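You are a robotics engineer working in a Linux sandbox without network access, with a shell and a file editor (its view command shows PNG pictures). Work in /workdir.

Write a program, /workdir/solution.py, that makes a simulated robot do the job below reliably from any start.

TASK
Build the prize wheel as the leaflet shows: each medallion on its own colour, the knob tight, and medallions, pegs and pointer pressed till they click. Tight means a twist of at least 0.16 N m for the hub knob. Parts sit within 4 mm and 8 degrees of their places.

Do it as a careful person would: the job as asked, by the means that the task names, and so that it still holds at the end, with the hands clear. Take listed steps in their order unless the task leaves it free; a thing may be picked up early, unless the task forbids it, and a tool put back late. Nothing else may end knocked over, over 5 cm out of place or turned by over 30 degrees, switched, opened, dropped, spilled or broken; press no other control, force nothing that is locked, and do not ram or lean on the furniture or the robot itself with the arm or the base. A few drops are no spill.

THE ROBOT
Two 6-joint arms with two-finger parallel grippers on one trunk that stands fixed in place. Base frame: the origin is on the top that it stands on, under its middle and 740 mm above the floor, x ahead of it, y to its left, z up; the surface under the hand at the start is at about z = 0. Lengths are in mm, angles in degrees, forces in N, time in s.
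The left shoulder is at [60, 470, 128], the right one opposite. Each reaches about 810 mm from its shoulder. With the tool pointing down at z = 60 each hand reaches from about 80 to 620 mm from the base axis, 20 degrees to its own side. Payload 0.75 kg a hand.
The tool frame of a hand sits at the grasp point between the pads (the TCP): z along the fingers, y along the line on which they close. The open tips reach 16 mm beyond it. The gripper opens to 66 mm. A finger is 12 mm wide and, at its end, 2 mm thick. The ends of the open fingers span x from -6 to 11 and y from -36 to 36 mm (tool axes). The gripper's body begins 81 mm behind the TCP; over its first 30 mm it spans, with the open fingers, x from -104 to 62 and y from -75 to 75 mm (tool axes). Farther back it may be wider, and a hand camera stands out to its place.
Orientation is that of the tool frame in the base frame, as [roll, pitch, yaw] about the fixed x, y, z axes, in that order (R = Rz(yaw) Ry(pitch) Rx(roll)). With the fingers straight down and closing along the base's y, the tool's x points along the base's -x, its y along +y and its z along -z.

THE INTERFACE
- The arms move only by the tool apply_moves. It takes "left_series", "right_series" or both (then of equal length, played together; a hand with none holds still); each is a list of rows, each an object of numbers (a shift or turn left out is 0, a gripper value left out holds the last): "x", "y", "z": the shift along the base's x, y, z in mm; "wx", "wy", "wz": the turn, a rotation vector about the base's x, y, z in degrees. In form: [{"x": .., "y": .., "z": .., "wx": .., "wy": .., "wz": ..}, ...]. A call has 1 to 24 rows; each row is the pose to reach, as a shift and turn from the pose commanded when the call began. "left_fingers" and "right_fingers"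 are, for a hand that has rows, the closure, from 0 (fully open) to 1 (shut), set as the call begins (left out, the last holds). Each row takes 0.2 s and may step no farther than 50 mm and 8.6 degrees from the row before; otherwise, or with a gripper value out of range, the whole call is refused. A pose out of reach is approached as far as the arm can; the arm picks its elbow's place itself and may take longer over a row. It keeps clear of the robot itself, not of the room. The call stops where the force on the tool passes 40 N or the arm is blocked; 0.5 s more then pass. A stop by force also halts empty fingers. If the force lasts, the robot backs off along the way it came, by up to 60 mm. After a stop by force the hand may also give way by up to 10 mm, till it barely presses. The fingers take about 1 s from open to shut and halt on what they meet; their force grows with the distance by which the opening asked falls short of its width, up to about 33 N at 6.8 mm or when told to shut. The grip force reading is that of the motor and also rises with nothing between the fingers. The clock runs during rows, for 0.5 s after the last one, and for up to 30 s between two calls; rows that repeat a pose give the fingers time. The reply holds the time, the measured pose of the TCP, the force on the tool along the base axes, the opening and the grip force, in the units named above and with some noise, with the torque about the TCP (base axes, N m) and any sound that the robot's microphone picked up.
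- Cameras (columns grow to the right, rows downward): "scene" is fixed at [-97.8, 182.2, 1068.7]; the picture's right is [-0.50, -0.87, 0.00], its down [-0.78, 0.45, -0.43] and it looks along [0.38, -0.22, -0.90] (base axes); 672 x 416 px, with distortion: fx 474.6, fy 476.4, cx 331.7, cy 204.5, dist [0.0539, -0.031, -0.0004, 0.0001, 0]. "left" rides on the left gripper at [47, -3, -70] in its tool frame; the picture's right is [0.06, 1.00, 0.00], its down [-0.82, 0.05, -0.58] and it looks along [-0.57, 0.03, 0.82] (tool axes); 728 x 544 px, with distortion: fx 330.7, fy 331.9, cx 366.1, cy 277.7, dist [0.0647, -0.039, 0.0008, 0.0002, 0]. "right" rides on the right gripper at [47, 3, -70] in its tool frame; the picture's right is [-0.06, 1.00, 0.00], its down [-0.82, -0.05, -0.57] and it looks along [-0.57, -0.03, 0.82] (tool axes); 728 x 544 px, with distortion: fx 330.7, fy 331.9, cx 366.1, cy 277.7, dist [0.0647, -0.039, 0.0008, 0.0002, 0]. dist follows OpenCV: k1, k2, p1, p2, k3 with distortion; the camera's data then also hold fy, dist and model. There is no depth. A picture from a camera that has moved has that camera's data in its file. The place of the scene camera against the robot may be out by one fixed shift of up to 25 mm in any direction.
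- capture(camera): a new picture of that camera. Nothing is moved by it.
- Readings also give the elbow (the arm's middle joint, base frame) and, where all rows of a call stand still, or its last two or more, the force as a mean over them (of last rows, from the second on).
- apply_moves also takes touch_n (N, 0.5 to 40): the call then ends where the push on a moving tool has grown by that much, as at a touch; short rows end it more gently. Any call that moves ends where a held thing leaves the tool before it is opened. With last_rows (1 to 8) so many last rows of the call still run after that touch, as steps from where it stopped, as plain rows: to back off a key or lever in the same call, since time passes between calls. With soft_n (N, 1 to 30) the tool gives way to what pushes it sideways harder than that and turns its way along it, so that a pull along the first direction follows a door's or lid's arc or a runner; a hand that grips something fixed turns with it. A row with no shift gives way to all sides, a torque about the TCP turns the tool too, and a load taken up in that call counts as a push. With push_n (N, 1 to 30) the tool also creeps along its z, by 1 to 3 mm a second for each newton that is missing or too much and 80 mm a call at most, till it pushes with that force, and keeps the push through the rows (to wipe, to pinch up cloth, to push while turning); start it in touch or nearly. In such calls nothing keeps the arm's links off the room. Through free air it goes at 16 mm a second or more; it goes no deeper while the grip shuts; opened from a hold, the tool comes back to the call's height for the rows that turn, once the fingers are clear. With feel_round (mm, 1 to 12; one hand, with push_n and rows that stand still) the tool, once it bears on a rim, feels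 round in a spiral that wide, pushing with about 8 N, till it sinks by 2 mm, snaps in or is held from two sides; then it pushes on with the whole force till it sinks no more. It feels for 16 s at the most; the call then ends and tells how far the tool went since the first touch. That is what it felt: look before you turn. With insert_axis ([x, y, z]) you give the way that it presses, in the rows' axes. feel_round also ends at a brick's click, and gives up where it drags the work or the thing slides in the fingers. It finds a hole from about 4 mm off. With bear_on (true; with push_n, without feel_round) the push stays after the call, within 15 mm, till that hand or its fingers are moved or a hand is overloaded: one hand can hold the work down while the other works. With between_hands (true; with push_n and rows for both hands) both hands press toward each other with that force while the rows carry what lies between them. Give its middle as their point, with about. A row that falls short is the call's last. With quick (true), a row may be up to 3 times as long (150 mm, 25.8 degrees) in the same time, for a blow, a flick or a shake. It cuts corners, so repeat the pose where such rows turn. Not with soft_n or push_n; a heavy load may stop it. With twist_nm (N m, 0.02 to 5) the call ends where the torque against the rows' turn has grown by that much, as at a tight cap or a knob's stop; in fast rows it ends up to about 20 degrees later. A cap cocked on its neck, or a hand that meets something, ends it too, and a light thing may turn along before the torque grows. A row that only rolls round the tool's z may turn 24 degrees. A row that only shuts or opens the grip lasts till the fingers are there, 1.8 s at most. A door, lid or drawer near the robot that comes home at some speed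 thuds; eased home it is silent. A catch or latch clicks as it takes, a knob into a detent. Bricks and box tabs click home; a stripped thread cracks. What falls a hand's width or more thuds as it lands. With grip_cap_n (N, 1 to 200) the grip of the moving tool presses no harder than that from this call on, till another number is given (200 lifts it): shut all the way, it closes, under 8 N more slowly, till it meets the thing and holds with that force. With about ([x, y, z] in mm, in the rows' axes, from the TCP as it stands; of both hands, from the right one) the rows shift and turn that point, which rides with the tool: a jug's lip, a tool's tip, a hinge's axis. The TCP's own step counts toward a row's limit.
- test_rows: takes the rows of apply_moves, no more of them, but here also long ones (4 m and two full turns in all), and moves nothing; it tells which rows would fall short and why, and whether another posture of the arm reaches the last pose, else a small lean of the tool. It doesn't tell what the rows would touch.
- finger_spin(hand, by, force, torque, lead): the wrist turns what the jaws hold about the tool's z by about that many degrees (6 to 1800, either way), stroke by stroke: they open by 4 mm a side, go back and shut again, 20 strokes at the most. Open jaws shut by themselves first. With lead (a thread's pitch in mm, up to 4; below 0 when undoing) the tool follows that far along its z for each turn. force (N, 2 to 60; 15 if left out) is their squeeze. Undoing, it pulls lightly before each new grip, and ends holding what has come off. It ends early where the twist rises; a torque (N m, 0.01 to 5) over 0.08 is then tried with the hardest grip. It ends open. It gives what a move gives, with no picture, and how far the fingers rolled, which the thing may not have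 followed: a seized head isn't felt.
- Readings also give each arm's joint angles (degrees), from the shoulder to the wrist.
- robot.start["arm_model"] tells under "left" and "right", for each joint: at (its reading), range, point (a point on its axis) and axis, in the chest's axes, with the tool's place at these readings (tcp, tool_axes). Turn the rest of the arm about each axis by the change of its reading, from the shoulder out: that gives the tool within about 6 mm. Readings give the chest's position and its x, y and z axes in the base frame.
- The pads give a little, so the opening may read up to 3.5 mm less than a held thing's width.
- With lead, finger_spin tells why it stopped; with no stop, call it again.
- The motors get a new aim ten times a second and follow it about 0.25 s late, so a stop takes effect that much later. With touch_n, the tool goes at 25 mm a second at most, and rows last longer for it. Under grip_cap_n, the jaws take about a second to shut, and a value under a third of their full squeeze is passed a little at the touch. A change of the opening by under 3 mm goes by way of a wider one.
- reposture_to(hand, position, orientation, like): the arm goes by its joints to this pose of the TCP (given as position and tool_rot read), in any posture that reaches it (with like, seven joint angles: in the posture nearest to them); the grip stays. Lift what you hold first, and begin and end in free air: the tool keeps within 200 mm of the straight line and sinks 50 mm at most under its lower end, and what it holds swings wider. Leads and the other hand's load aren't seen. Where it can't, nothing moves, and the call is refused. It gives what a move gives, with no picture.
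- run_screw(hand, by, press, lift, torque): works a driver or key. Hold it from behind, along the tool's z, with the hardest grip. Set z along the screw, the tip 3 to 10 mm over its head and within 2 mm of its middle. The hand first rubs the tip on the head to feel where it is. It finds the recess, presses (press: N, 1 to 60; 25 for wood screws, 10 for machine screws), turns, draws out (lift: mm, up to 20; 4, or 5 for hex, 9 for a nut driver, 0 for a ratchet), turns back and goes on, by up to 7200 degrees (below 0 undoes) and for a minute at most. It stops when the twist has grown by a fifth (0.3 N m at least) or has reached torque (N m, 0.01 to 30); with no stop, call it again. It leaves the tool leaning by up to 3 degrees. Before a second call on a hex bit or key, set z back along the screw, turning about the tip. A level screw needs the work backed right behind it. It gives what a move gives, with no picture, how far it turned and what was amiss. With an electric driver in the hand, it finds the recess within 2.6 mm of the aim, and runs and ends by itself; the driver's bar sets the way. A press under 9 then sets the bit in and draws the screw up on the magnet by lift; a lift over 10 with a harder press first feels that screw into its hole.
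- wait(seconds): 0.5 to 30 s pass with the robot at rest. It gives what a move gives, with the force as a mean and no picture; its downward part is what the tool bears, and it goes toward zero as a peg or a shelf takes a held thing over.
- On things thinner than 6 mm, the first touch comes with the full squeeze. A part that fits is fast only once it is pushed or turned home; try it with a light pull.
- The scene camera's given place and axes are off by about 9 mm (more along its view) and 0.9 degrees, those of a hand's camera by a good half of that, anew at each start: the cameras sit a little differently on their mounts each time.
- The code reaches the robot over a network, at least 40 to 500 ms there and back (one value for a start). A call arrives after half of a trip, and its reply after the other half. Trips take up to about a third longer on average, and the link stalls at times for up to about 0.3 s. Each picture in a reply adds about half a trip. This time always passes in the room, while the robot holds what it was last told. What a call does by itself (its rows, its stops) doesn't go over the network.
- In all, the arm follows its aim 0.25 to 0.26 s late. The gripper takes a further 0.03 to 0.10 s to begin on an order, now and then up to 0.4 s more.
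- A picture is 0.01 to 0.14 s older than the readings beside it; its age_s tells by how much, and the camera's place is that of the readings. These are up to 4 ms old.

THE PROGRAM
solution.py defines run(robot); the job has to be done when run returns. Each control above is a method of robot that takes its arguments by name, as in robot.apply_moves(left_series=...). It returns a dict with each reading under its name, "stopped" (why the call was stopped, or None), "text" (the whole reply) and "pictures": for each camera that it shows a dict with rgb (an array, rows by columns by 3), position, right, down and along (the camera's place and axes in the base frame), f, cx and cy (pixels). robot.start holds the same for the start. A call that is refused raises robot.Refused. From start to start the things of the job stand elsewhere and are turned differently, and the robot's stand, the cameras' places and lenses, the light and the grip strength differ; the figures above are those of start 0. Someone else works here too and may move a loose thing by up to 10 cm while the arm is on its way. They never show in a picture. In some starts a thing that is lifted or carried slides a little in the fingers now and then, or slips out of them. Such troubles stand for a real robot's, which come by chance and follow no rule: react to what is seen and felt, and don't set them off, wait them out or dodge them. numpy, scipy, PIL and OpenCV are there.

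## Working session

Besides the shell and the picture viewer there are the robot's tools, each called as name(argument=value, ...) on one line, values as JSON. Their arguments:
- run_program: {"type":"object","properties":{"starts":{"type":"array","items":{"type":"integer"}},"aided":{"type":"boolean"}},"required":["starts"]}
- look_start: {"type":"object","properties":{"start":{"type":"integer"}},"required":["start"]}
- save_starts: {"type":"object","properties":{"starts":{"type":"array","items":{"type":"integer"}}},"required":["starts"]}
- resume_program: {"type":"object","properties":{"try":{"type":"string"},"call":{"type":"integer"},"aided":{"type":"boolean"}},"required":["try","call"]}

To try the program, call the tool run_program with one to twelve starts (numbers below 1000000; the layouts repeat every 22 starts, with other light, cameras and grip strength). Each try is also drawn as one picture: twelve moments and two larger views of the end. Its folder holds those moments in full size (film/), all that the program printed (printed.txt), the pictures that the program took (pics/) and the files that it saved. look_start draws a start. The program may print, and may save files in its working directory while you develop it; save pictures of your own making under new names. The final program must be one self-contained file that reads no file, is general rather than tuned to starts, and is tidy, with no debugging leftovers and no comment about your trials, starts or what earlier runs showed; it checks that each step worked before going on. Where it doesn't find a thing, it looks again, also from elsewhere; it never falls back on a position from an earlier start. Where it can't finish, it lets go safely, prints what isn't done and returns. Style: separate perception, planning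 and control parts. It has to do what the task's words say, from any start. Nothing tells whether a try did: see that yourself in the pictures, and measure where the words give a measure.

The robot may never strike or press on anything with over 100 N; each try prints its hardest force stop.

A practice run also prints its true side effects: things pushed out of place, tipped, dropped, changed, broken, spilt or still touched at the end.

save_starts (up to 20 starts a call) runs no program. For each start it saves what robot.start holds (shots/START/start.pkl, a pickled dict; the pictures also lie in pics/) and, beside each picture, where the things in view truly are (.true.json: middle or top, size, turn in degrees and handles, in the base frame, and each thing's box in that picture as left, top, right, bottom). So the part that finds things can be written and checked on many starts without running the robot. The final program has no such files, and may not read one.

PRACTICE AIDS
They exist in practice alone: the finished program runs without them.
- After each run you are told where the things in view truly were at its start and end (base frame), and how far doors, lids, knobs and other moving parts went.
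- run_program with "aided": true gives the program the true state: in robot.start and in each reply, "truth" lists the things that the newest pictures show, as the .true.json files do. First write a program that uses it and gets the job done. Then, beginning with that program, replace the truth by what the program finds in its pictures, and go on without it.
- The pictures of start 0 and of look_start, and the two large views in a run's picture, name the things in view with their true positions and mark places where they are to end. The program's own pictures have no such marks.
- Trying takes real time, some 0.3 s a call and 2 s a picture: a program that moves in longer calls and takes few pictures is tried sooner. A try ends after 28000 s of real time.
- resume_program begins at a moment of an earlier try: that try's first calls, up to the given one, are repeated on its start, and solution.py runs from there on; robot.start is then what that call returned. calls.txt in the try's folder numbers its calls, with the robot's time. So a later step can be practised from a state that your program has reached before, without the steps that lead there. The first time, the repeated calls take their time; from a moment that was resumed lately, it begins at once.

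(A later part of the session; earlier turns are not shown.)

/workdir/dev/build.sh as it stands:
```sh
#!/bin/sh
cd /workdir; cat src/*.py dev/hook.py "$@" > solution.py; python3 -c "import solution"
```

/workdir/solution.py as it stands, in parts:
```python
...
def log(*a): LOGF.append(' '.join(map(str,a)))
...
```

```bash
            self.hold.sight(arm.mask(view) if self.hold.part.shape is WHEEL else view)
        return arm.mask(view)

    def overview(self):
        view = View(self.robot.capture(camera="scene")["pictures"]["scene"])
        view.rig = self.scene = self.scene or SceneRig(view)
        view.pose = self.scene.camera(None)
        trace("look", None, view)  # DEV
        return view

    def visit(self, arm, postures):
        """Pictures from each of the postures."""
        for joints in tour(arm.joints, postures):
            self.reach(arm, arm.linkage.tool(joints), opening=WIDE_OPEN)
            yield arm.look()

    def sweep(self, area, on_top):
        """Each arm with its pictures of its share of an area; of the base too if `on_top`."""
        space, cells = self.bench.space(), self.bench.floor(area.cells(25).reshape(-1, 3))
        cells = cells[(space.distance(cells + 75 * UP) > 15) & ((cells[:, 2] < 5) | on_top)] + 10 * UP
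        nearer = np.argmin(length(cells[:, None] - self.bench.shoulders), 1)
        for index, arm in sorted(enumerate(self.arms), key=lambda pair: pair[1].parked):
            if np.mean(nearer == index) > .12:
                for view in self.visit(arm, cover(arm.rig, cells[nearer == index], space, next(self.seeds))):
                    yield arm, view

    def orient(self):
        """Calibrates the cameras and arms on the large things, and finds the small parts."""
        def learn(arm, view):
            if arm not in seated and calibration.sight_fingers(view, arm.opening):
                seated.append(arm)
            views.append(arm.mask(view))
            for mark in sorted(marks, key=lambda mark: length(mark.frame[:3, 3] - view.eye)):
                if length(mark.frame[:3, 3] - view.eye) < 520:
                    calibration.sight(view, mark)
            for thing, mark in zip(bench.large, marks):
                bench.move(thing, mark.frame)

        calibration, seated, views, self.scene = Calibration(), [], [], None
        for arm in self.arms:
            arm.follow(joint_line(arm.linkage, arm.joints, arm.rest))
            arm.rig = calibration.add(HandRig(arm.linkage, arm.rig.given))
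        marks = calibration.begin(self.overview())
        bench = self.bench = Bench([Thing(mark.shape, mark.guess) for mark in marks],
                                   np.array([arm.linkage.shoulder for arm in self.arms]))
        for arm, beside in zip(self.arms, (bench.wheel, bench.tray)):
            for distances, count in (((340, 400), 1), ((200, 300), 3)):
                postures = [joints for thing in (beside, bench.base) for joints in vantages(
                    arm.rig, [thing.frame[:3, 3]], bench.space(), distances, count, next(self.seeds))]
                for view in self.visit(arm, postures):
                    learn(arm, view)
        for arm, view in self.sweep(bench.scatter, False):
            learn(arm, view)
        for view in views:
            view.pose = view.rig.camera(view.joints)
        if self.review():
            raise Setback("something was moved during the calibration")
        bench.take_stock(views, bench.scatter)

    def review(self):
        """Checks from above that the large things lie where they did. Tells if one was moved."""
        self.park(*self.arms)
        return self.bench.review(self.overview())

    def survey(self, area):
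        self.bench.take_stock([arm.mask(view) for arm, view in self.sweep(area, True)], area)

    def find(self, seats):
        """The part to fit next, looked for ever more widely if none is known."""
        def rank(part):
            way = min(length(seat.frame[:3, 3] - part.middle) for seat in seats if seat.kind is part.shape)
            return part.score < .55, part.frame[2, 2] < .9, way

        for area in (self.bench.scatter, Area(np.array([280, 0, 0]), 360, 620), None):
            parts = [part for part in self.bench.parts if any(seat.kind is part.shape for seat in seats)]
            if parts:
                return min(parts, key=rank)
            if area:
                self.survey(area)
        raise Setback(f"no {seats[0].kind.name} is to be seen")

    def miss(self, part, spot):
        """Looks for a part that is not where it should be."""
        if part is self.bench.wheel:
            part.frame = level(self.bench.floor(spot[None])[0], heading(part.frame[:, 0]))
        else:
            self.bench.candidates.remove(part)
        if part.score > .5:
            self.review()
            if part is not self.bench.wheel:
                self.survey(Area(spot, 135, 135))

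    # ----- Handling -----

    def pick(self, part, grasp):
        arm, kind = grasp.arm, part.shape
        self.reach(arm, shifted(grasp.tool, UP * HOVER), opening=grasp.opening)
        floor = np.r_[part.middle[:2], carry(part.frame, kind.corners)[:, 2].min()]
        estimate, planned = examined(self.look(arm), part, floor), replace(part)
        if not estimate:
            self.miss(part, part.middle)
            raise Setback(f"the {kind.name} is not where it was seen")
        for attempt in range(3):
            part.frame = estimate.frame
            goal = brought(grasp.tool, planned.frame, part.frame, kind)
            if length(part.middle - planned.middle) > 7 or length(gap(goal, grasp.tool)[3:]) > 14:
                raise Setback(f"the {kind.name} lies otherwise than it seemed to")
            standoff = max(5.5 - lowest(grasp.tool, grasp.opening) + floor[2], 0)
            poised = shifted(goal, UP * standoff)
            if attempt and length((arm.tip - carry(poised, GRIP)) * [1, 1, .6]) < 1.2:
                break
            if not attempt:
                arm.glide(shifted(poised, 2 * UP), 9)
            arm.settle(poised, .9)
            estimate = estimate.loosened(arm.tool, WOBBLE).refined(self.look(arm), kind)
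            trace("closer", part, estimate)  # DEV
            if estimate.share < .15:
                raise Setback(f"the {kind.name} is not between the fingers")
        if arm.tip[2] > carry(goal, GRIP)[2] + 1:
            arm.sink(arm.tip[2] - carry(goal, GRIP)[2], 1.5, 3)
        arm.grip()
        self.hold = Hold(part, grasp, inverse(arm.tool) @ estimate.frame)
        self.check_hold()
        arm.rise(HOVER)
        self.check_hold()

    def set_down(self, leg):
        """Sets the held part on a free spot."""
        hold, arm = self.hold, self.hold.arm
        self.reach(arm, shifted(leg.give.tool, UP * HOVER))
        self.look(arm)
        goal = hold.bringing(leg.give.tool, leg.stop.frame)
        arm.glide(arm.over(goal, STANDOFF + 2), 9)
        arm.settle(arm.over(goal, STANDOFF), 2)
        arm.sink(arm.tip[2] - carry(goal, GRIP)[2] + 2.5, 1, STANDOFF - 3)
        self.let_go(leg.give.opening)

    def let_go(self, opening):
        hold, arm = self.hold, self.hold.arm
        self.check_hold()
        hold.part.frame, self.hold = arm.tool @ hold.frame, None
        arm.release(opening)
        arm.rise(HOVER)

    def sight_seat(self, leg):
        """Goes to the lookout over a seat and returns the seat's estimate."""
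        seat, arm = leg.stop.seat, leg.give.arm
        self.reach(arm, lookout(leg.give.tool, seat))
        target = seat.sighted(self.look(arm), seat.expected())
        if not target.share:
            self.review()
            raise Setback(f"the seat of the {seat.kind.name} is not where it was")
        self.bench.move(seat.holder, target.frame @ inverse(seat.place))
        return target

    def line_up(self, leg, target, bias):
        """Poises the held part over its seat. Returns the seat's estimate and the tool's pose
        with the part home."""
        seat, hold, arm = leg.stop.seat, self.hold, self.hold.arm
        for attempt in range(4):
            home = hold.bringing(leg.give.tool, shifted(target.frame, bias))
            poised = arm.over(shifted(home, UP * seat.entry), seat.lead + STANDOFF)
            way = carry(poised, hold.frame[:3, 3]) - carry(arm.tool, hold.frame[:3, 3])
            trace("line_up", hold, target, way)  # DEV
            if attempt == 3 or length(way * [1, 1, .25]) < .9 and length(gap(poised, arm.tool)[3:]) < 3:
                return target, home
            if length(way) > 6 or length(gap(poised, arm.tool)[3:]) > 3:
                arm.glide(shifted(poised, 3 * UP), 10)
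            arm.settle(poised, .6, hold.frame[:3, 3])
            target = seat.sighted(self.look(arm), target)

    def insert(self, leg, target):
        """Fits the held part in its seat."""
        seat, part, arm = leg.stop.seat, self.hold.part, self.hold.arm
        for attempt, aside in enumerate((0, 0, 1.3, -1.3)):
            target, home = self.line_up(leg, target, unit(arm.tool[:3, 0] * [1, 1, 0]) * aside)
            height = carry(home, GRIP)[2]
            finish = self.press if seat.clicks else self.screw if seat.kind is KNOB else self.slide
            if finish(arm, seat, home, arm.tip[2] - height - seat.entry, attempt):
                self.let_go(leg.give.opening)
                if not seat.clicks and seat.kind is not KNOB:
                    self.confirm(arm, part, target)
                return self.bench.fill(seat, part)
            arm.relax()
            arm.rise(height + seat.entry + seat.lead + STANDOFF + 10 - arm.tip[2])
            arm.settle(arm.tool)
            target = seat.sighted(self.look(arm), target.loosened(seat.holder.frame, 1.5, 1.5, .1, .1, .1, 2))
        raise Setback(f"the {seat.kind.name} does not go in")

    @staticmethod
    def press(arm, seat, home, air, attempt):
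        """Presses a part till it clicks; harder only once it has begun to go in."""
        left = arm.sink(air + seat.entry + 6, 12 + 2 * attempt, air - 2)
        if not arm.clicked and 2 < left < 9:
            arm.sink(left, 22)
        return arm.clicked

    @staticmethod
    def slide(arm, seat, home, air, attempt):
        """Starts a part gently on its pin and, if it goes on, lowers it all the way."""
        if arm.sink(air + 8, 3 + attempt, air - seat.lead - 2) > 3:
            return False
        arm.glide(shifted(home, 4 * UP), 5)
        arm.sink(max(arm.tip[2] - carry(home, GRIP)[2], 0) + 1.5, 2.5)
        return True

    def screw(self, arm, seat, home, air, attempt):
        """Starts the knob on its thread and turns it, stroke by stroke, till it is tight."""
        if arm.sink(air + 5, 2.5, air - 2) < 1:
            return False
        running, turned_by = [], 0
        for stroke in range(12):
            while arm.readings[5] < 145:
                begun = arm.readings[5]
                if not arm.twist(min(155 - begun, 108), 6, twist_nm=self.TIGHT):
                    running.append(arm.torque)
                elif not stroke:
                    return False
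                else:
                    arm.twist(12, 1)
                    if arm.torque - np.median(running) > self.TIGHT:
                        print(f"knob twisted with {arm.torque - np.median(running):.2f} N m")
                        return True
                turned_by += arm.readings[5] - begun
            if not stroke and arm.sink(-9, 2.5) < 3:
                return False
            arm.release(2 * KNOB.radius + 16)
            anew = arm.posture(shifted(home, UP * max(seat.entry - self.THREAD * turned_by / 360, 0)))
            anew[5] = -152
            arm.follow(joint_line(arm.linkage, arm.joints, anew))
            arm.settle(arm.linkage.tool(anew), .8)
            arm.grip()
            self.check_hold()
        raise Setback("the knob does not get tight")

    def confirm(self, arm, part, target):
        """Makes sure with a picture that a part lies on its seat."""
        turn = heading(part.frame[:, 0]) - heading(target.frame[:, 0])
        guess = target.at(level((0, 0, 0), turn)).loosened(target.frame, 2, 2, 2, 1, 1, 3)
        seen = guess.refined(self.look(arm), part.shape, 10)
        trace("confirm", part, seen, guess)  # DEV
        if seen.share < .25:
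            self.miss(part, part.middle)
            raise Setback(f"the {part.shape.name} does not lie on its seat")
        if part is self.bench.wheel:
            part.frame = level([*seen.frame[:2, 3], 34], heading(seen.frame[:, 0]))

    def turn_wheel(self, aim, tolerance):
        """Turns the wheel to a heading by a medallion, with the open fingers as a fork."""
        def remaining(arm=None):
            if arm:
                seat = self.bench.handles[0]
                target = seat.sighted(self.look(arm), seat.expected())
                if not target.share:
                    self.review()
                    raise Setback("the wheel is not where it was")
                self.bench.move(wheel, target.frame @ inverse(seat.place))
            return wrap(aim - heading(wheel.frame[:, 0]))

        wheel = self.bench.wheel
        if abs(remaining()) > tolerance:
            free = [arm for arm in self.arms if not self.hold or arm is not self.hold.arm]
            turn = remaining()
            arm, place = fork(self.bench, free, turn)
            self.reach(arm, shifted(wheel.frame @ place, UP * HOVER), opening=FORK)
            turn += wrap(remaining(arm) - turn) + 2.5 * np.sign(turn)
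            arm.glide(shifted(wheel.frame @ place, 2 * UP), 9)
            arm.settle(wheel.frame @ place, 2)
            arm.follow([arm.posture(wheel.frame @ level((0, 0, 0), angle) @ place)
                        for angle in np.linspace(0, turn, int(abs(turn) / 6) + 4)], opening=31)
            arm.release(FORK)
            arm.rise(HOVER)
            if abs(remaining(arm)) > tolerance:
                raise Setback("the wheel did not follow the fingers")

    # ----- The sequence -----

    def carry_on(self, part, seats, setbacks):
        """Brings a part one leg nearer to a seat, or into it."""
        leg, turn = Planner(self.bench, self.arms, part, seats, self.hold, setbacks).next_leg()
        trace("leg", part, leg, turn)  # DEV
        if turn:
            return self.turn_wheel(heading(self.bench.wheel.frame[:, 0]) + turn, min(abs(turn) / 2, 12))
        target = None
        if part.shape is WHEEL and leg.stop.seat:  # the wheel in the hand hides the axle
            target = leg.stop.seat.expected() if self.hold else self.sight_seat(leg)
        if not self.hold:
            self.pick(part, leg.take)
        if leg.stop.seat:
            self.insert(leg, target or self.sight_seat(leg))
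        else:
            self.set_down(leg)

    def recover(self):
        """Brings the hands clear after a setback, and looks for a part that has got away."""
        lost = self.hold if self.hold and not self.hold.firm else None
        if lost:
            self.hold, spot = None, lost.arm.tip
            lost.arm.release(max(lost.grasp.opening, lost.arm.opening + 8))
        for arm in self.arms:
            height = 100 + (self.hold.part.shape.pinch if self.hold else 0)
            if arm.tip[2] < height:
                arm.relax()
                arm.rise(height - arm.tip[2])
        if lost:
            self.miss(lost.part, spot)

    def persist(self, action):
        """Repeats an action, which is told the number of setbacks so far, till it says it is done."""
        setbacks = troubled = 0
        for _ in range(2 * self.PATIENCE):
            try:
                if troubled:
                    self.recover()
                troubled = False
                if action(setbacks):
                    return
            except (Setback, self.robot.Refused) as setback:
                print("setback:", setback)
                trace("setback", setback)  # DEV
                setbacks, troubled = setbacks + 1, True
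                if setbacks == self.PATIENCE:
                    break
        raise Setback("too many setbacks")

    def fit_one(self, seats):
        """Fills one of the seats."""
        def advance(setbacks):
            nonlocal part
            if part not in self.bench.candidates or setbacks % 4 == 3 and not self.hold:
                part = self.find(seats)
            self.carry_on(part, [seat for seat in seats if seat.kind is part.shape], setbacks)
            return any(seat.filled for seat in seats)

        part = None
        self.persist(advance)

    def build(self):
        if not self.bench:  # DEV
            self.persist(lambda setbacks: self.orient() or True)
        for step in self.bench.steps:
            while empty := [seat for seat in step if not seat.filled]:
                trace("checkpoint", self, empty)  # DEV
                self.fit_one(empty)
            if step[0].kind is PEG:
                self.persist(lambda setbacks: self.turn_wheel(
                    heading(self.bench.base.frame[:, 0]), 3 + setbacks / 2) or True)
        self.park(*self.arms)
E
python3 - <<'E'
s=open('/workdir/src/d_vision.py').read()
s=s.replace('''    def predict(self, rig''','''    def begin(self, view):
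        """Finds the large things in the scene camera's picture, and returns them as landmarks."""
        self.add(view.rig)
        marks = []
        for shape, at, yaw, turn in ((BASE, (320, 50, 0), -90, 10),
                                     (PARTS_TRAY, (320, -250, 0), -90, 10),
                                     (WHEEL, (320, 330, 4), -90, 70), (WHEEL_TRAY, None, 0, 25),
                                     (LEAFLET, (500, 50, 0), 0, 5)):
            spread, at = (80, at) if at else (8, marks[-1].frame[:3, 3] * [1, 1, 0])
            frame, _ = search(view, shape, level(at, yaw), variances(spread, spread, .01, .01, .01, turn))
            marks.append(self.add(Landmark(shape, level([*frame[:2, 3], at[2]], heading(frame[:, 0])),
                                           [30, 30, .2, .03, .03, 6])))
            self.sight(view, marks[-1])
        return marks

    def predict(self, rig''')
open('/workdir/src/d_vision.py','w').write(s)
s=open('/workdir/src/f_bench.py').read()
s=s.replace('''    def space(self, without=()):
        things = [thing for thing in dict.fromkeys(self.large + self.parts) if thing not in without]
        return Space([(np.eye(4), self.robot)]
''','''    @property
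    def scatter(self):
        """The area about the parts tray and the base, in which the parts are looked for first."""
        return Area(self.tray.frame[:3, 3] + [-10, 80, 0], 290, 390)

    def space(self, without=()):
        things = [thing for thing in dict.fromkeys(self.large + self.parts) if thing not in without]
        return Space([(np.eye(4), self.robot + self.unseen)]
''').replace('''        axle, sockets =''','''        self.unseen = [Block(np.eye(4), 900, 900, SPACER.height)]  # till the parts are found
        axle, sockets =''').replace('''        wanted = {seat.kind for seat in self.seats if not seat.filled}
        space''','''        wanted, self.unseen = {seat.kind for seat in self.seats if not seat.filled}, []
        space''').replace('''    def fill(self''','''    def review(self, view):
        """Follows the large things in the scene camera's picture. Tells if one was moved."""
        moved = False
        for thing in self.large:
            near, far = (recognise(view, thing.shape, thing.frame, variances(way, way, 1, .1, .1, turn))
                         for way, turn in ((2, 1), (50, 60 if thing is self.wheel else 15)))
            if far and far.matched > 1.3 * (near.matched if near else 0):
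                change = gap(far.frame, thing.frame)
                moved |= length(change[:2]) + abs(change[5]) > 8
                self.move(thing, far.frame)
        return moved

    def fill(self''').replace('''    def sight(self, view):
        """Measures''','''    def bringing(self, tool, target):
        """The pose near `tool` in which the hand has the part at a target."""
        return brought(tool, tool @ self.frame, target, self.part.shape)

    def sight(self, view):
        """Measures''')
open('/workdir/src/f_bench.py','w').write(s)
E
cat > dev/hook.py <<'E'

# ---------------- DEV ----------------
import pickle, time, os, traceback, resource
np.set_printoptions(suppress=True,precision=2,linewidth=220)
VIEWS=[]; FITS=[]; T0=time.time(); LOGF=None
def log(*a):
    global LOGF
    LOGF=LOGF or open('log.txt','w'); print(*a,file=LOGF,flush=True)
def r1(x): return str(np.round(np.asarray(x,float),1).tolist()).replace(',','')
STD=('clock','left_','right_','chest','left joints','right joints')
class Halt(BaseException): pass
class Spy:
    def __init__(s,robot): s.r=robot; s.start=robot.start; s.Refused=robot.Refused; s.n=0; s.truth=robot.start.get('truth'); s.t=0; s.all=list(s.truth or []); s.start0={k:v for k,v in robot.start.items() if k!='pictures'}; s.clock=0
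    def __getattr__(s,k):
        def f(**a):
            if os.path.exists('/workdir/HALT'): raise Halt()
            t=time.time(); s.n+=1; r=getattr(s.r,k)(**a); s.t+=time.time()-t
            if r.get('truth'): s.truth=r['truth']
            if k=='capture': s.pic=r['pictures'][a['camera']]; log(f'#{s.n} capture',a['camera']); return r
            side=a.get('hand') or ('left' if 'left_series' in a else 'right'); s.clock=r.get('clock',s.clock)
            o={x[-7:]:(np.round(y,2).tolist() if not isinstance(y,str) else y) for x,y in a.items() if 'series' not in x}
            ex=[l for l in r['text'].split('\n') if l and not l.startswith(STD)]
            if side+'_position' in r: log(f'#{s.n}',side[0],len(a.get(side+'_series',[])),o or '','t',r['clock'],r1(r[side+'_position']),'f',r1(r[side+'_wrist_force']),'tq',r[side+'_torque'][2],'op',r[side+'_opening'],ex or '')
            else: log(f'#{s.n}',k,r['text'])
            return r
        return f
def true_of(kind,frame):
    c=carry(frame,UP*kind.height/2+[20*(kind is POINTER),0,0]); L=[t for t in SPY.truth or [] if t['name'].endswith(kind.name)]
    if not L: return ''
    t=min(L,key=lambda t:length(t['centre']-c)); return 'ERR %s tilt %d/%d'%(r1(c-t['centre']),np.degrees(np.arccos(np.clip(frame[2,2],-1,1))),t['tilt'])
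def keep(tag,kind,est): FITS.append((SPY.n,tag,kind.name,est.frame,est.share))
def trace(tag,*a):
    if tag=='sight': sh,g,f,d=a; log('   sight',type(sh).__name__,'doubt %.1f m %.0f sh %.2f'%(d,f.matched,f.share),r1(gap(f.frame,g)))
    elif tag=='fingers': log('   fingers %.2f'%a[1].share)
    elif tag=='follow': arm,q=a; log('      miss',r1(gap(arm.tool,arm.linkage.tool(q))[:3]),'q',q.round(0))
    elif tag=='play': pass
    elif tag=='look':
        arm,v=a; v.n=SPY.n; VIEWS.append(dict(n=SPY.n,pic={k:x for k,x in SPY.pic.items() if k!='rgb'},side=arm and arm.side,joints=v.joints,opening=arm and arm.opening,pose=v.pose,mount=arm and arm.rig.mount,truth=SPY.truth))
    elif tag=='guide': k,v,g,p=a; keep(tag,k,g); log('   guide',k.name,'%.2f'%g.share,r1(gap(g.frame,p.frame)[:3]))
    elif tag=='examined': p,v,sc,e=a; keep(tag,p.shape,e); log('  EXAM %.2f %.2f'%(sc,e.share),r1(gap(e.frame,p.frame)),true_of(p.shape,e.frame))
    elif tag=='closer': p,e=a; keep(tag,p.shape,e); log('  CLOSER %.2f'%e.share,r1(gap(e.frame,p.frame)),true_of(p.shape,e.frame))
    elif tag=='confirm': p,e,g=a; keep(tag,p.shape,e); log('  CONFIRM %.2f'%e.share,r1(gap(e.frame,g.frame)),true_of(p.shape,e.frame))
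    elif tag=='hold':
        h,v,s1,s2=a; k=h.part.shape; keep('seated',k,s1); keep('slipped',k,s2); I=inverse(h.arm.tool); FITS.append((SPY.n,'guess',k.name,h.arm.tool@h.guess,0))
        log('  HOLD %.2f'%s1.share,r1(gap(I@s1.frame,h.guess)[:5]),'%.2f'%s2.share,r1(gap(I@s2.frame,h.guess)[:5]),true_of(k,s1.frame))
    elif tag=='line_up': h,t,w=a; log('  LINE way',r1(w),'target',r1(t.frame[:3,3]),'sh %.2f'%t.share)
    elif tag=='leg':
        p,l,t=a; log('LEG #%d'%SPY.n,p.shape.name,r1(p.middle),'up %.1f cost %.1f'%(p.frame[2,2],l.cost),l.take.key,'op',l.take.opening,l.give.opening,'seat' if l.stop.seat else 'stage %.1f'%l.stop.frame[2,2],r1(l.stop.frame[:3,3]),'turn %.0f'%t)
    elif tag=='checkpoint':
        checkpoint(a[0],a[1][0].kind.name)
        if a[1][0].kind is BEARING:
            for p in a[0].bench.candidates: log('  PART',p.shape.name,'%.2f'%p.score,r1(p.middle),'up %.1f'%p.frame[2,2],'' if p in a[0].bench.parts else 'spare')
        if UNTIL and UNTIL(a[0]): raise Halt()
    elif tag=='setback':
        log('SETBACK #%d'%SPY.n,a[0]); SB.append(SPY.n); print('   at',SPY.n)
        if len(SB)>=MAXSB: raise Halt()
    elif tag=='sink': log('      sink left %.1f push %.1f'%a)
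    elif tag=='settle': log('      settle',r1(a[0]))
    else: log('  ',tag,*a)
RESUME=None; UNTIL=None; SB=[]; MAXSB=12
class _P(pickle.Pickler):
    def persistent_id(s,o):
        if isinstance(o,Spy): return 'SPY'
        return s.names.get(id(o))
class _U(pickle.Unpickler):
    def persistent_load(s,n): return eval(n,globals())
def checkpoint(job,name=''):
    G=globals(); me=Job.__module__
    with open(f'ck{SPY.n}.pkl','wb') as f:
        p=_P(f); p.names={id(v):k for k,v in G.items() if k not in('job','SPY') and ((isinstance(v,type) or callable(v)) and getattr(v,'__module__',0)==me or type(v).__module__==me)}
        for i,m in enumerate(MEDALLIONS): p.names[id(m)]=f'MEDALLIONS[{i}]'
        p.dump((job,SPY.all,SPY.start0))
    log('CHECKPOINT',SPY.n,name,'real %.0f cpu %.0f'%(time.time()-T0,time.process_time()))
def main(job): job.build()
def run(robot):
    global SPY,job
    SPY=Spy(robot); job=None
    try:
        if RESUME:
            job,SPY.all,SPY.start0=_U(open('/workdir/runs/%s/ck%d.pkl'%RESUME[:2],'rb')).load(); SPY.n=RESUME[-1]
        else: job=Job(SPY)
        main(job); print('DONE')
    except Halt: print('HALTED')
    except Exception: log(traceback.format_exc()); print(traceback.format_exc()[-700:])
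    finally:
        print('calls',SPY.n,'real %.0f robot %.0f cpu %.0f mem %d'%(time.time()-T0,SPY.t,time.process_time(),resource.getrusage(0).ru_maxrss/1000))
        checkpoint(job,'end')
        pickle.dump(dict(views=VIEWS,fits=FITS,start=SPY.start0,rigs={a.side:(a.rig.given,a.rig.values) for a in job.arms},marks={}),open('log.pkl','wb'))
E
cat > dev/pl1.py <<'E'
exec(open('dev/env.py').read())
import types
def bench_of(d):
    r=rec(d); M=r.marks; arms=[types.SimpleNamespace(side=k,linkage=r.rigs[k].linkage) for k in ('left','right')]
    b=Bench([Thing(BASE,M['base']),Thing(PARTS_TRAY,M['tray']),Thing(WHEEL,M['wheel']),Thing(WHEEL_TRAY,shifted(M['wheel'],-4*UP)),Thing(LEAFLET,M['leaflet'])],np.array([a.linkage.shoulder for a in arms]))
    t=time.time(); b.take_stock([r.view(m) for m in r.meta if m['side']],b.scatter); print(d,'stock %.0fs'%(time.time()-t),len(b.parts),'min %.2f'%min(p.score for p in b.parts),'spare',[(p.shape.name[:3],round(p.score*100)) for p in b.candidates if p not in b.parts])
    return b,arms
if __name__=='__main__':
  for d in SURV[int(sys.argv[1]):int(sys.argv[2])]:
    b,arms=bench_of(d); out=[]; t=time.time(); J=types.SimpleNamespace(bench=b)
    for st in b.steps:
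        while seats:=[s for s in st if not s.filled]:
            try: p=Job.find(J,seats)
            except AttributeError: out.append('MISSING'); seats[0].filled=True; continue
            o=p.shape.name[:3]+('/' if p.frame[2,2]<.9 else '')
            for i in range(6):
                try: leg,turn=Planner(b,arms,p,[s for s in seats if s.kind is p.shape],None,0).next_leg()
                except Setback: o+=' FAIL%s'%p.middle.round(); b.fill([s for s in seats if s.kind is p.shape][0],p); break
                if turn: b.wheel.frame=b.wheel.frame@level((0,0,0),turn); o+=' T%d'%turn; continue
                o+=' %s%d(%.1f,%.1f)'%(leg.take.key[0][0],leg.take.key[1],leg.take.cost,leg.give.cost); p.frame=leg.stop.frame
                if leg.stop.seat: b.fill(leg.stop.seat,p); break
                o+='S' if p.frame[2,2]>.5 else 'L'
            out.append(o)
    print('  ',' | '.join(out),'%.0fs'%(time.time()-t))
E
python3 dev/pl1.py 0 2
```

```text
005_start5 stock 26s 17 min 0.63 spare [('red', 40)]
   bea r30(0.4,0.1) | whe l0(0.0,0.0) | kno r0(0.0,0.0)S l0(0.0,0.2) | red r10(0.0,0.1) | whi l30(0.2,0.1) | bla r20(0.1,0.0) | gre l10(0.0,0.1) | yel r20(0.1,0.1) | blu T156 r20(0.3,0.0) | peg r10(0.0,0.0) | peg r10(0.0,0.0) | peg r20(0.1,0.1) | peg r20(0.2,0.1) | peg/ r50(4.9,0.6) | peg/ r50(3.3,0.6) | spa r10(0.0,0.0) | poi r10(0.1,0.2) 30s
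005_start21 stock 24s 17 min 0.78 spare []
   bea r20(0.2,0.0) | whe l0(0.0,0.0) | kno r0(0.0,0.0)S l0(0.0,0.2) | red r10(0.0,0.0) | whi r20(0.1,0.1) | gre l30(0.3,0.2) | yel r20(0.1,0.0) | blu r30(0.4,0.1) | bla r30(0.4,0.1) | peg r10(0.0,0.0) | peg r10(0.0,0.0) | peg r10(0.0,0.1) | peg r20(0.1,0.0) | peg r30(0.4,0.1) | peg r-30(0.2,1.4) | spa l10(0.0,0.0) | poi r0(0.1,0.2) 15s
```

```bash
cd /workdir; echo "MAXSB=4" > dev/x5.py; dev/build.sh dev/x5.py
```

```text
(no output)
```

run_program(starts=[0,21], aided=true)

```text
start 0: the program ran to its end; ended at 447 s after 204 calls; force stops 0; side effects: wheel disc is still touched; picture: runs/029_start0/film.png
truly, at the start (base frame, mm): wheel base middle [358.0, 40.0, 45.0], turned -90.0 degrees; nylon bearing middle [386.0, -299.0, 10.0], turned 112.0 degrees; prize wheel middle [373.0, 316.0, 20.0], turned -60.0 degrees; long spacer middle [495.0, 57.0, 29.0], turned -103.0 degrees; red medallion middle [165.0, -375.0, 11.0], turned -103.0 degrees; yellow medallion middle [366.0, -188.0, 15.0], turned -4.0 degrees; green medallion middle [407.0, -472.0, 11.0], turned 142.0 degrees; blue medallion middle [275.0, -468.0, 11.0], turned 102.0 degrees; white medallion middle [347.0, -471.0, 11.0], turned -126.0 degrees; hub knob middle [156.0, -165.0, 9.0], turned -68.0 degrees; black medallion middle [190.0, -267.0, 11.0], turned 89.0 degrees; brass peg middle [500.0, 141.0, 15.0], turned -75.0 degrees; brass peg middle [189.0, -424.0, 15.0], turned -10.0 degrees; brass peg middle [152.0, -117.0, 15.0], turned 141.0 degrees; brass peg middle [448.0, -316.0, 19.0], turned 136.0 degrees; brass peg middle [516.0, -355.0, 15.0], turned -59.0 degrees
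truly, at the end (base frame, mm): wheel base middle [347.0, 12.0, 45.0], turned -88.0 degrees; nylon bearing middle [346.0, 32.0, 28.0], turned 169.0 degrees; prize wheel middle [120.0, -48.0, 39.0], turned -62.0 degrees; long spacer middle [495.0, 57.0, 29.0], turned -103.0 degrees; red medallion middle [165.0, -375.0, 11.0], turned -103.0 degrees; yellow medallion middle [366.0, -189.0, 15.0], turned -4.0 degrees; green medallion middle [407.0, -472.0, 11.0], turned 142.0 degrees; blue medallion middle [275.0, -468.0, 11.0], turned 102.0 degrees; white medallion middle [347.0, -471.0, 11.0], turned -126.0 degrees; hub knob middle [156.0, -165.0, 9.0], turned -68.0 degrees; black medallion middle [190.0, -267.0, 11.0], turned 89.0 degrees; brass peg middle [500.0, 141.0, 15.0], turned -75.0 degrees; brass peg middle [189.0, -424.0, 15.0], turned -10.0 degrees; brass peg middle [448.0, -317.0, 19.0], turned 136.0 degrees; brass peg middle [516.0, -355.0, 15.0], turned -59.0 degrees; brass peg middle [332.0, -425.0, 15.0], turned 98.0 degrees
setback: the left arm was held up
   at 184
setback: the left arm was held up
   at 186
setback: the left hand does not get to its place
   at 195
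setback: the left hand does not get to its place
   at 204
HALTED
calls 204 real 418 robot 359 cpu 60 mem 306

start 21: the program ran to its end; ended at 767 s after 324 calls; force stops 1, the hardest at 40 N; side effects: wheel bearing is still touched; picture: runs/029_start21/film.png
truly, at the start (base frame, mm): wheel base middle [213.0, 81.0, 45.0], turned -89.0 degrees; nylon bearing middle [-25.0, -268.0, 6.0], turned -136.0 degrees; prize wheel middle [240.0, 354.0, 20.0], turned -74.0 degrees; long spacer middle [365.0, -35.0, 29.0], turned 92.0 degrees; red medallion middle [221.0, -230.0, 15.0], turned -99.0 degrees; yellow medallion middle [200.0, -278.0, 15.0], turned 141.0 degrees; green medallion middle [175.0, -204.0, 15.0], turned -112.0 degrees; blue medallion middle [59.0, -237.0, 11.0], turned 6.0 degrees; white medallion middle [359.0, -93.0, 11.0], turned -11.0 degrees; hub knob middle [371.0, -212.0, 9.0], turned -77.0 degrees; black medallion middle [182.0, -405.0, 11.0], turned 94.0 degrees; brass peg middle [183.0, -152.0, 19.0], turned 106.0 degrees; brass peg middle [357.0, -283.0, 15.0], turned 137.0 degrees; brass peg middle [107.0, -79.0, 19.0], turned 3.0 degrees; brass peg middle [172.0, -127.0, 19.0], turned -2.0 degrees; brass peg middle [36.0, -352.0, 15.0], turned 39.0 degrees
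truly, at the end (base frame, mm): wheel base middle [184.0, -13.0, 45.0], turned -85.0 degrees; nylon bearing middle [182.0, 6.0, 28.0], turned -143.0 degrees; prize wheel middle [215.0, 99.0, 41.0], turned -134.0 degrees; long spacer middle [365.0, -35.0, 29.0], turned 92.0 degrees; red medallion middle [221.0, -300.0, 15.0], turned -94.0 degrees; yellow medallion middle [204.0, -350.0, 15.0], turned 146.0 degrees; green medallion middle [173.0, -279.0, 15.0], turned -107.0 degrees; blue medallion middle [41.0, -170.0, 11.0], turned 8.0 degrees; white medallion middle [359.0, -93.0, 11.0], turned -11.0 degrees; hub knob middle [139.0, -17.0, 31.0], turned -47.0 degrees; black medallion middle [184.0, -443.0, 11.0], turned 83.0 degrees; brass peg middle [182.0, -209.0, 10.0], turned 162.0 degrees; brass peg middle [357.0, -283.0, 15.0], turned 137.0 degrees; brass peg middle [97.0, -165.0, 10.0], turned 7.0 degrees; brass peg middle [164.0, -185.0, 10.0], turned -5.0 degrees; brass peg middle [36.0, -352.0, 15.0], turned 39.0 degrees
setback: the right hand does not get to its place
   at 168
setback: the left hand does not get to its place
   at 213
setback: the left hand does not get to its place
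   at 293
setback: stopped in row 4 (left hand): the force on the tool passed its limit at 40 N (the readings are from after the stop); the commanded pose is now the measured one
   at 324
HALTED
calls 324 real 791 robot 728 cpu 65 mem 324
```

```bash
cd /workdir; cat > dev/lg.sh <<'E'
#!/bin/sh
# lg.sh run from to [grep -v patterns]
f=$(ls -d /workdir/runs/$1* | head -1)/log.txt
awk -v a=$2 -v b=$3 '/^#[0-9]/{n=substr($1,2)+0} n>=a&&n<=b' $f | grep -v -E "capture|${4:-xxxx}" | sed -e 's/  */ /g; s/\[ /[/g; s/\.0\]/]/g; s/\.0 / /g; s/\. / /g' | tr '\n' '~' | sed 's/~ \(settle\|miss\|sink\)/ \1/g' | tr '~' '\n' | cut -c1-260
E
dev/lg.sh 029_start0 0 190 'PART|sight|^#|settle|miss|sink' | tail -40; dev/lg.sh 029_start0 160 186 'sight'
```

```text
 fingers 0.81
 fingers 0.82
CHECKPOINT 127 bearing real 240 cpu 48
LEG #127 bearing [384.5 -302 10] up 1 cost 0.1 ('right', 20, 0) op 66 66 seat [362 57.6 22] turn 0
 EXAM 0.82 0.78 [0.4 -1.3 -0.5 0.2 -0.2 0.9] ERR [-1.1 -4.3 -0.5] tilt 0/0
 CLOSER 0.77 [0.6 0.1 0.1 0 -0 0.2] ERR [-0.5 -4.3 -0.4] tilt 0/0
 CLOSER 0.77 [-0 -0.2 0 0 0 0.2] ERR [-0.5 -4.5 -0.4] tilt 0/0
 HOLD 0.66 [-1.4 0.1 0.4 -0.1 -0.1] 0.66 [-1.4 0.1 0.4 -0.4 -0.2] ERR [4 -3.3 -0.2] tilt 1/1
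 guide axle 0.68 [-0.3 -1.3 -1.1]
 LINE way [-1.6 -2 -62.8] target [361.7 56.4 20.9] sh 0.68
 HOLD 0.73 [-1.4 0.1 0.4 0 -0.2] 0.73 [-1.4 0.1 0.4 -0.4 -0.2] ERR [3.5 -3 -0.2] tilt 2/2
 LINE way [-1.2 -0.4 -0.7] target [361.7 56.4 20.9] sh 0.00
 HOLD 0.73 [-1.4 0.1 0.4 0 -0.2] 0.73 [-1.4 0.1 0.4 -0.4 -0.2] ERR [4.2 -3.2 -0.1] tilt 1/1
 LINE way [-0.8 0.8 0.1] target [361.7 56.4 20.9] sh 0.00
 HOLD 0.72 [-1.4 0.1 0.4 0 -0.2] 0.73 [-1.4 0.1 0.4 -0.4 -0.3] ERR [4.2 -3.8 -0.3] tilt 1/1
 LINE way [-0.8 0.4 0.3] target [361.7 56.4 20.9] sh 0.00
 CONFIRM 0.63 [0.8 0.2 1.2 0.2 0.1 -0.2] ERR [3.5 -3.4 0.1] tilt 0/0
CHECKPOINT 170 wheel real 330 cpu 53
LEG #170 wheel [380.9 314.3 20] up 1 cost 0 ('left', 0, 0) op 56 56 seat [361.8 56.4 34] turn 0
 guide bearing 0.74 [0.5 0.6 0.2]
 guide axle 0.63 [-0.3 -0.3 0]
 CLOSER 0.38 [-0.1 -0 -0 -0 0 -0] ERR [7.7 -1.7 0.5] tilt 0/0
 LINE way [-18.1 -259.5 33.8] target [361.4 57.8 33.6] sh 0.63
SETBACK #184 the left arm was held up
SETBACK #186 the left arm was held up
LEG #188 wheel [380.7 314.3 20.5] up 1 cost 0.9 ('left', 0, 0) op 56 56 stage 1 [125 -45 0] turn 0
#160 r 4 t 353.4 [354.5 60.2 81.7] f [-8.3 -14.9 -1.3] tq 0 op 51.2  sink left 7.9 push -2.3
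#161 r 4 t 355.1 [354.6 60.7 73.8] f [-3.7 -4.2 1.1] tq -0.05 op 51.2  sink left 0.1 push -1.5
#162 r 7 t 357.4 [354.9 61.1 45.3] f [0 1.5 3.7] tq 0.05 op 51.2  miss [0.1 0.4 1.6] q [60 43 62 -0 56 1.] sink left 7.1 push -1.9
#163 r 4 t 359 [354.8 61.2 40.5] f [-6.3 -12.3 6.2] tq 0.06 op 51.2  sink left 2.3 push 0.4
#164 r 4 t 360.7 [354.8 61.3 40.5] f [-1.4 -1.1 9.4] tq 0.03 op 51.2  sink left 2.3 push 1.4
#165 r 4 t 362.4 [354.8 61.3 40.5] f [-1.1 -1.5 13.3] tq 0.04 op 51.2  sink left 2.3 push 2.4
#166 r 4 t 364 [354.8 61.5 40.4] f [0.4 2.4 15] tq 0 op 51.2  sink left 2.2 push 3.2
#167 r 3 t 365.5 [354.7 61.3 40.8] f [-6.6 -12.7 -2.4] tq 0 op 51.2 
#168 r 4 {'fingers': 0.0} t 367.3 [355.3 61.8 42.3] f [-6.5 -11.2 -1.6] tq 0 op 65.9 
#169 r 4 t 369 [354.6 61.6 83.3] f [-0.3 0.5 -5.5] tq -0.08 op 65.9  miss [-0.7 -0.3 -4] q [60 41 56 -0 64 1.]
 CONFIRM 0.63 [0.8 0.2 1.2 0.2 0.1 -0.2] ERR [3.5 -3.4 0.1] tilt 0/0
CHECKPOINT 170 wheel real 330 cpu 53
LEG #170 wheel [380.9 314.3 20] up 1 cost 0 ('left', 0, 0) op 56 56 seat [361.8 56.4 34] turn 0
#171 r 23 t 375.5 [256.8 -517.9 259.1] f [5.2 -1.9 4.3] tq 0.1 op 65.9  miss [0.7 0.9 -0.6] q [-15 -30 112 0 98 0.]
#172 l 18 t 380 [367.5 49.5 148.1] f [-11.4 14.8 -3.8] tq 0.12 op 65.9  miss [-1.3 -0.4 0.6] q [-54 38 49 -0 93 7.]
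#173 l 8 t 382.5 [369 50.4 144.8] f [1.4 -1.4 -1] tq -0.03 op 65.9  settle [0.2 0.5 -2.7]
 guide bearing 0.74 [0.5 0.6 0.2]
 guide axle 0.63 [-0.3 -0.3 0]
#175 l 8 {'fingers': 0.15} t 386.3 [376.2 316.7 78.4] f [8.6 -2.8 -0.3] tq -0.05 op 56  miss [1.9 -0.8 1.6] q [-26 7 111 -0 62 5.]
#176 l 8 t 388.8 [374.4 316.7 76.4] f [1.4 -1.9 -0.5] tq 0.04 op 56  settle [0.1 -0.8 -0.5]
#178 l 5 t 391.5 [374.3 319.4 35.6] f [1.5 -1 3.7] tq 0.09 op 56  miss [-0.1 1.4 0.7] q [-26 11 115 0 54 4.]
#179 l 8 t 394.1 [374.2 318.7 33.6] f [2.3 -0.8 0] tq -0.01 op 56  settle [-0.2 0.6 0.6]
 CLOSER 0.38 [-0.1 -0 -0 -0 0 -0] ERR [7.7 -1.7 0.5] tilt 0/0
#181 l 1 {'fingers': 1.0} t 396.4 [373.9 319.3 33.7] f [-1.3 0.2 -0.1] tq 0 op 33.6 
#182 l 2 t 397.7 [373.9 319.3 33.7] f [-0.9 0.2 0.1] tq 0.01 op 33.5 
#183 l 4 t 399.3 [373.2 319 75.6] f [-0.1 0.4 -8.1] tq 0.09 op 33.5  miss [-0.3 0.5 -2.7] q [-26 7 111 0 62 4.]
 LINE way [-18.1 -259.5 33.8] target [361.4 57.8 33.6] sh 0.63
#184 l 24 t 405.1 [384 117.7 106.2] f [-5.5 22 -4] tq 0.01 op 32.6 
SETBACK #184 the left arm was held up
#185 l 1 t 406.2 [384.3 117.4 106.2] f [-3.6 17.7 -3.3] tq 0.02 op 32.5 
#186 l 2 t 407.4 [358.3 87.7 125.4] f [-2.6 1.4 -7.6] tq 0.1 op 32.6 
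SETBACK #186 the left arm was held up
```

View /workdir/runs/029_start0/film.png

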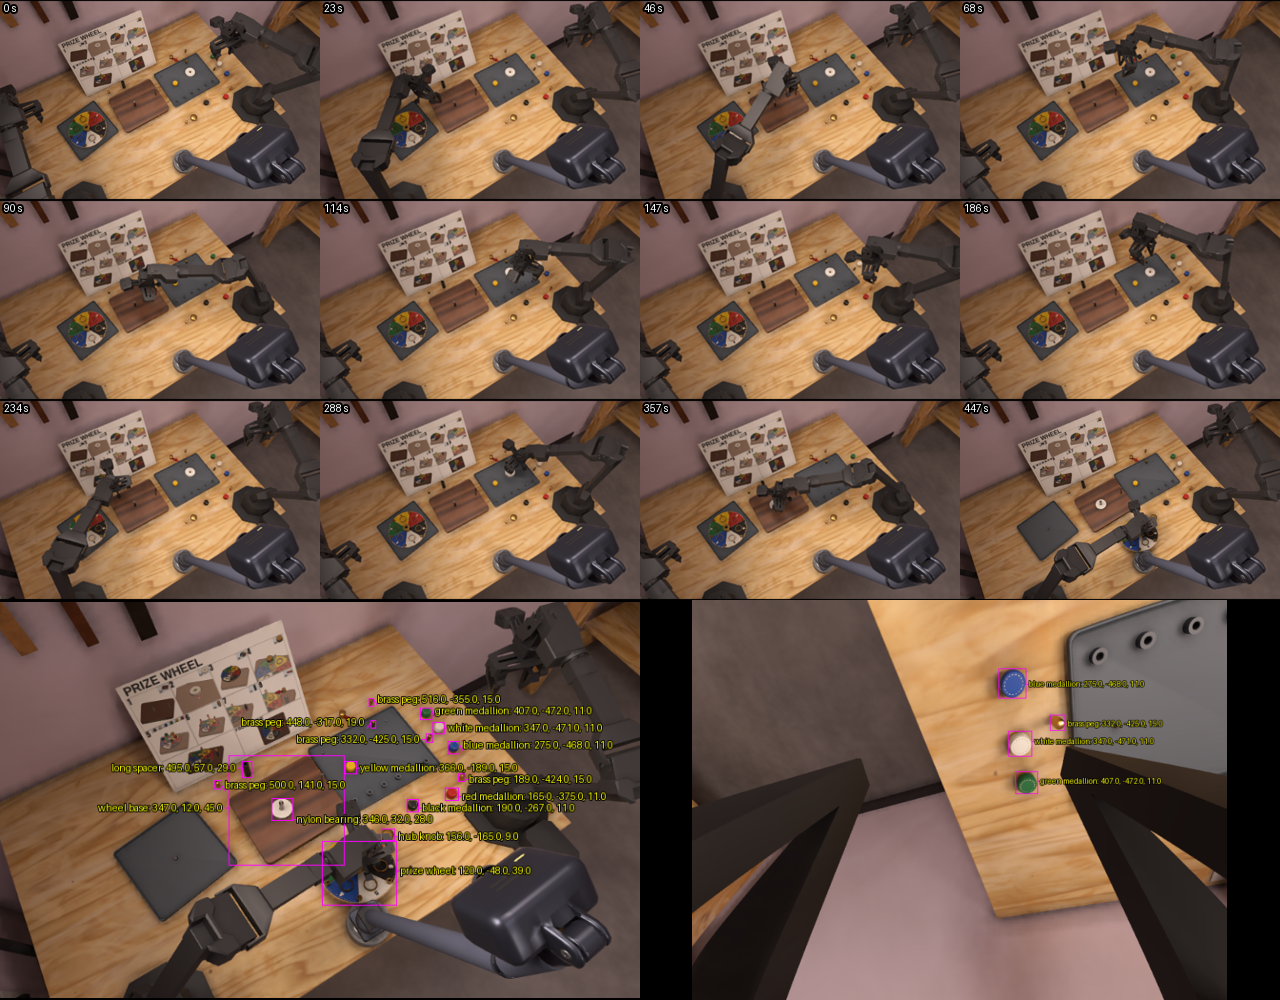

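```bash
cd /workdir; dev/lg.sh 029_start21 0 330 'PART|sight|^#|settle|miss|sink' | tail -42 | cut -c1-150; dev/lg.sh 029_start21 160 170 'sight'; grep PART runs/029_start0/log.txt | awk '{printf "%s %s %s; ",$2,$3,$4}'
```

```text
 guide axle 0.72 [0.6 -0.5 -0.1]
 LINE way [3.4 -1.1 -51.1] target [211.4 103.9 21.2] sh 0.72
 HOLD 0.64 [-0.4 0 0.3 -0 -0.7] 0.65 [-0.4 0 0.3 0.1 -0.7] ERR [-0.8 3.5 -0] tilt 1/1
 LINE way [0.6 -1.1 -1.8] target [211.4 103.9 21.2] sh 0.00
SETBACK #168 the right hand does not get to its place
LEG #170 bearing [-24.4 -266 7.4] up 1 cost 0.4 ('right', 20, 0) op 66 66 seat [211.3 104 22] turn 0
 HOLD 0.63 [-0.3 0 0.3 -0 -1] 0.63 [-0.4 0 0.3 0.1 -1.1] ERR [-1.1 2.8 -0.4] tilt 1/1
 guide axle 0.73 [0.2 0.2 -0.9]
 LINE way [-0 -0.2 -58.4] target [211.5 104.2 21.1] sh 0.73
 HOLD 0.65 [-0.3 0 0.3 0 -0.5] 0.65 [-0.3 0 0.3 0.1 -0.6] ERR [-1 2.9 -0.3] tilt 1/1
 LINE way [-0.2 0.8 0.4] target [211.5 104.2 21.1] sh 0.00
 CONFIRM 0.66 [-0.1 0.2 1 0.4 -0.2 -1] ERR [-1.7 3.4 0.1] tilt 0/0
CHECKPOINT 194 wheel real 399 cpu 52
LEG #194 wheel [237.2 356 20] up 1 cost 0 ('left', 0, 0) op 56 56 seat [211.5 104.2 34] turn 0
 guide bearing 0.08 [0.4 1.1 -0]
 guide axle 0.26 [1.2 1.9 -0]
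 CLOSER 0.42 [0.1 -0.1 0.1 0 -0 0] ERR [-2.6 0.8 -0.3] tilt 0/0
 LINE way [-26.5 -267.3 30.1] target [210.7 89.2 31.2] sh 0.74
SETBACK #213 the left hand does not get to its place
LEG #215 wheel [237.4 354.8 19.7] up 1 cost 0.1 ('left', 0, 0) op 56 56 seat [211.1 89.4 34] turn 0
 LINE way [-5.2 -0.2 -17.3] target [211.1 89.4 34] sh 0.00
 HOLD 0.42 [6.2 0.2 -0.1 -0.3 13.6] 0.43 [6.4 0.2 -0.1 -0.2 13.8] ERR [-2.5 1.2 -1.3] tilt 11/12
 LINE way [-0.6 -8.2 -1.1] target [211.1 89.4 34] sh 0.00
 HOLD 0.05 [-0.1 0 -0.1 0 1.8] 0.12 [7.3 0.3 -4.2 -0.8 19.3] ERR [-1.8 -3.7 -0.3] tilt 13/11
 LINE way [-2.5 4.8 -1.1] target [211.1 89.4 34] sh 0.00
 HOLD 0.10 [1.3 -0.3 0.2 0.2 0.4] 0.46 [9.2 0.1 -0.2 -0.4 13.9] ERR [-2.3 -2.8 -0.7] tilt 3/10
 LINE way [2.9 -9.9 1.7] target [211.1 89.4 34] sh 0.00
 CONFIRM 0.26 [3.2 10.6 -4.3 -1.1 -0.3 -0.1] ERR [-0.8 1.3 4.7] tilt 1/9
CHECKPOINT 261 knob real 626 cpu 60
LEG #261 knob [372.3 -207.5 9] up 1 cost 1.5 ('right', 0, 0) op 54 54 stage 1 [140 -15 22] turn 0
 EXAM 0.74 0.73 [1.1 0.2 1.1 0.2 -0.1 -3.3] ERR [2.4 4.6 1.1] tilt 0/0
 CLOSER 0.65 [-0 0.5 0.1 -0.2 0.7 0.5] ERR [2.5 5.1 1.2] tilt 0/0
 HOLD 0.69 [0.5 0 0.1 -0.1 2.8] 0.70 [0.6 0 0 -0.3 3.1] ERR [-0.3 2.4 2.9] tilt 2/0
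LEG #285 knob [139.9 -15.3 34.9] up 1 cost 0.2 ('left', 0, 0) op 54 54 seat [214.3 100 67] turn 0
 EXAM 0.80 0.78 [-2 -0.5 -1.4 -0.5 0 -25.7] ERR [-1.1 1.3 2.5] tilt 0/0
SETBACK #293 the left hand does not get to its place
LEG #295 knob [137.9 -15.7 33.5] up 1 cost 0.5 ('left', 0, 0) op 54 54 seat [214.3 100 67] turn 0
 EXAM 0.82 0.78 [-0.1 -0.1 -1.1 0.6 0.1 -1.1] ERR [-1.2 1.1 1.3] tilt 0/0
 CLOSER 0.70 [-0 -0.1 -0.7 0.8 -0 0.5] ERR [-1.2 0.9 0.6] tilt 1/0
 CLOSER 0.71 [0 -0.4 -0.2 0.3 -0.1 0.5] ERR [-1.2 0.5 0.4] tilt 1/0
SETBACK #324 stopped in row 4 (left hand): the force on the tool passed its limit at 40 N (the readings are from after the stop); the commanded pose i
CHECKPOINT 324 end real 791 cpu 65
#160 r 8 t 393.4 [216.4 95.3 98.5] f [2.1 10.2 -0.4] tq -0.02 op 51.2  settle [0.9 -1.3 -1]
#161 r 8 t 395.9 [215.9 95.4 95.4] f [4.6 13.4 0.4] tq 0.06 op 51.2  settle [0.5 -1.2 -4]
#162 r 8 t 398.6 [215.2 95.6 97.7] f [2.1 8.1 -0.5] tq 0.01 op 51.2  settle [-0.3 -1 -1.7]
#163 r 8 t 401.2 [215.7 97.1 101.3] f [3.3 11.2 1.2] tq 0.06 op 51.2  settle [0.2 0.7 1.9]
 HOLD 0.64 [-0.4 0 0.3 -0 -0.7] 0.65 [-0.4 0 0.3 0.1 -0.7] ERR [-0.8 3.5 -0] tilt 1/1
 LINE way [0.6 -1.1 -1.8] target [211.4 103.9 21.2] sh 0.00
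#165 r 8 t 405 [214.8 100 106.2] f [-2 -5.5 0.7] tq -0.01 op 51.2  settle [-0.7 3.8 6.8]
#166 r 8 t 407.6 [216 96.8 96.2] f [1.3 7.9 1.6] tq -0.07 op 51.2  settle [0.5 0.4 -3.2]
#167 r 8 t 410.1 [216.5 94.9 93.6] f [2.7 8.8 -0.2] tq 0.04 op 51.2  settle [1.1 -1.7 -5.9]
#168 r 8 t 412.7 [216 93.7 93.5] f [1.2 1.9 -1.8] tq 0.06 op 51.2  settle [0.5 -2.9 -6]
SETBACK #168 the right hand does not get to its place
#169 r 1 t 413.9 [215.7 94.5 97.3] f [-2.9 -13.1 -2.5] tq -0.03 op 51.2 
#170 r 2 t 415.3 [216.6 96.1 118.1] f [0.6 0.2 -4.2] tq 0.11 op 51.2  miss [0.8 1.7 -0.5] q [75 36 59 1 65 -1.]
LEG #170 bearing [-24.4 -266 7.4] up 1 cost 0.4 ('right', 20, 0) op 66 66 seat [211.3 104 22] turn 0
wheel 1.00 [380.9; green medallion 0.95; yellow medallion 0.95; red medallion 0.95; spacer 0.94 [498.0; blue medallion 0.94; peg 0.93 [504.8; peg 0.93 [328.8; pointer 0.92 [526.3; bearing 0.92 [384.5; peg 0.91 [514.0; peg 0.89 [153.8; peg 0.88 [446.0; black medallion 0.88; white medallion 0.82; peg 0.73 [187.3; peg 0.55 [167.0; peg 0.52 [152.3; red medallion 0.45; 
```

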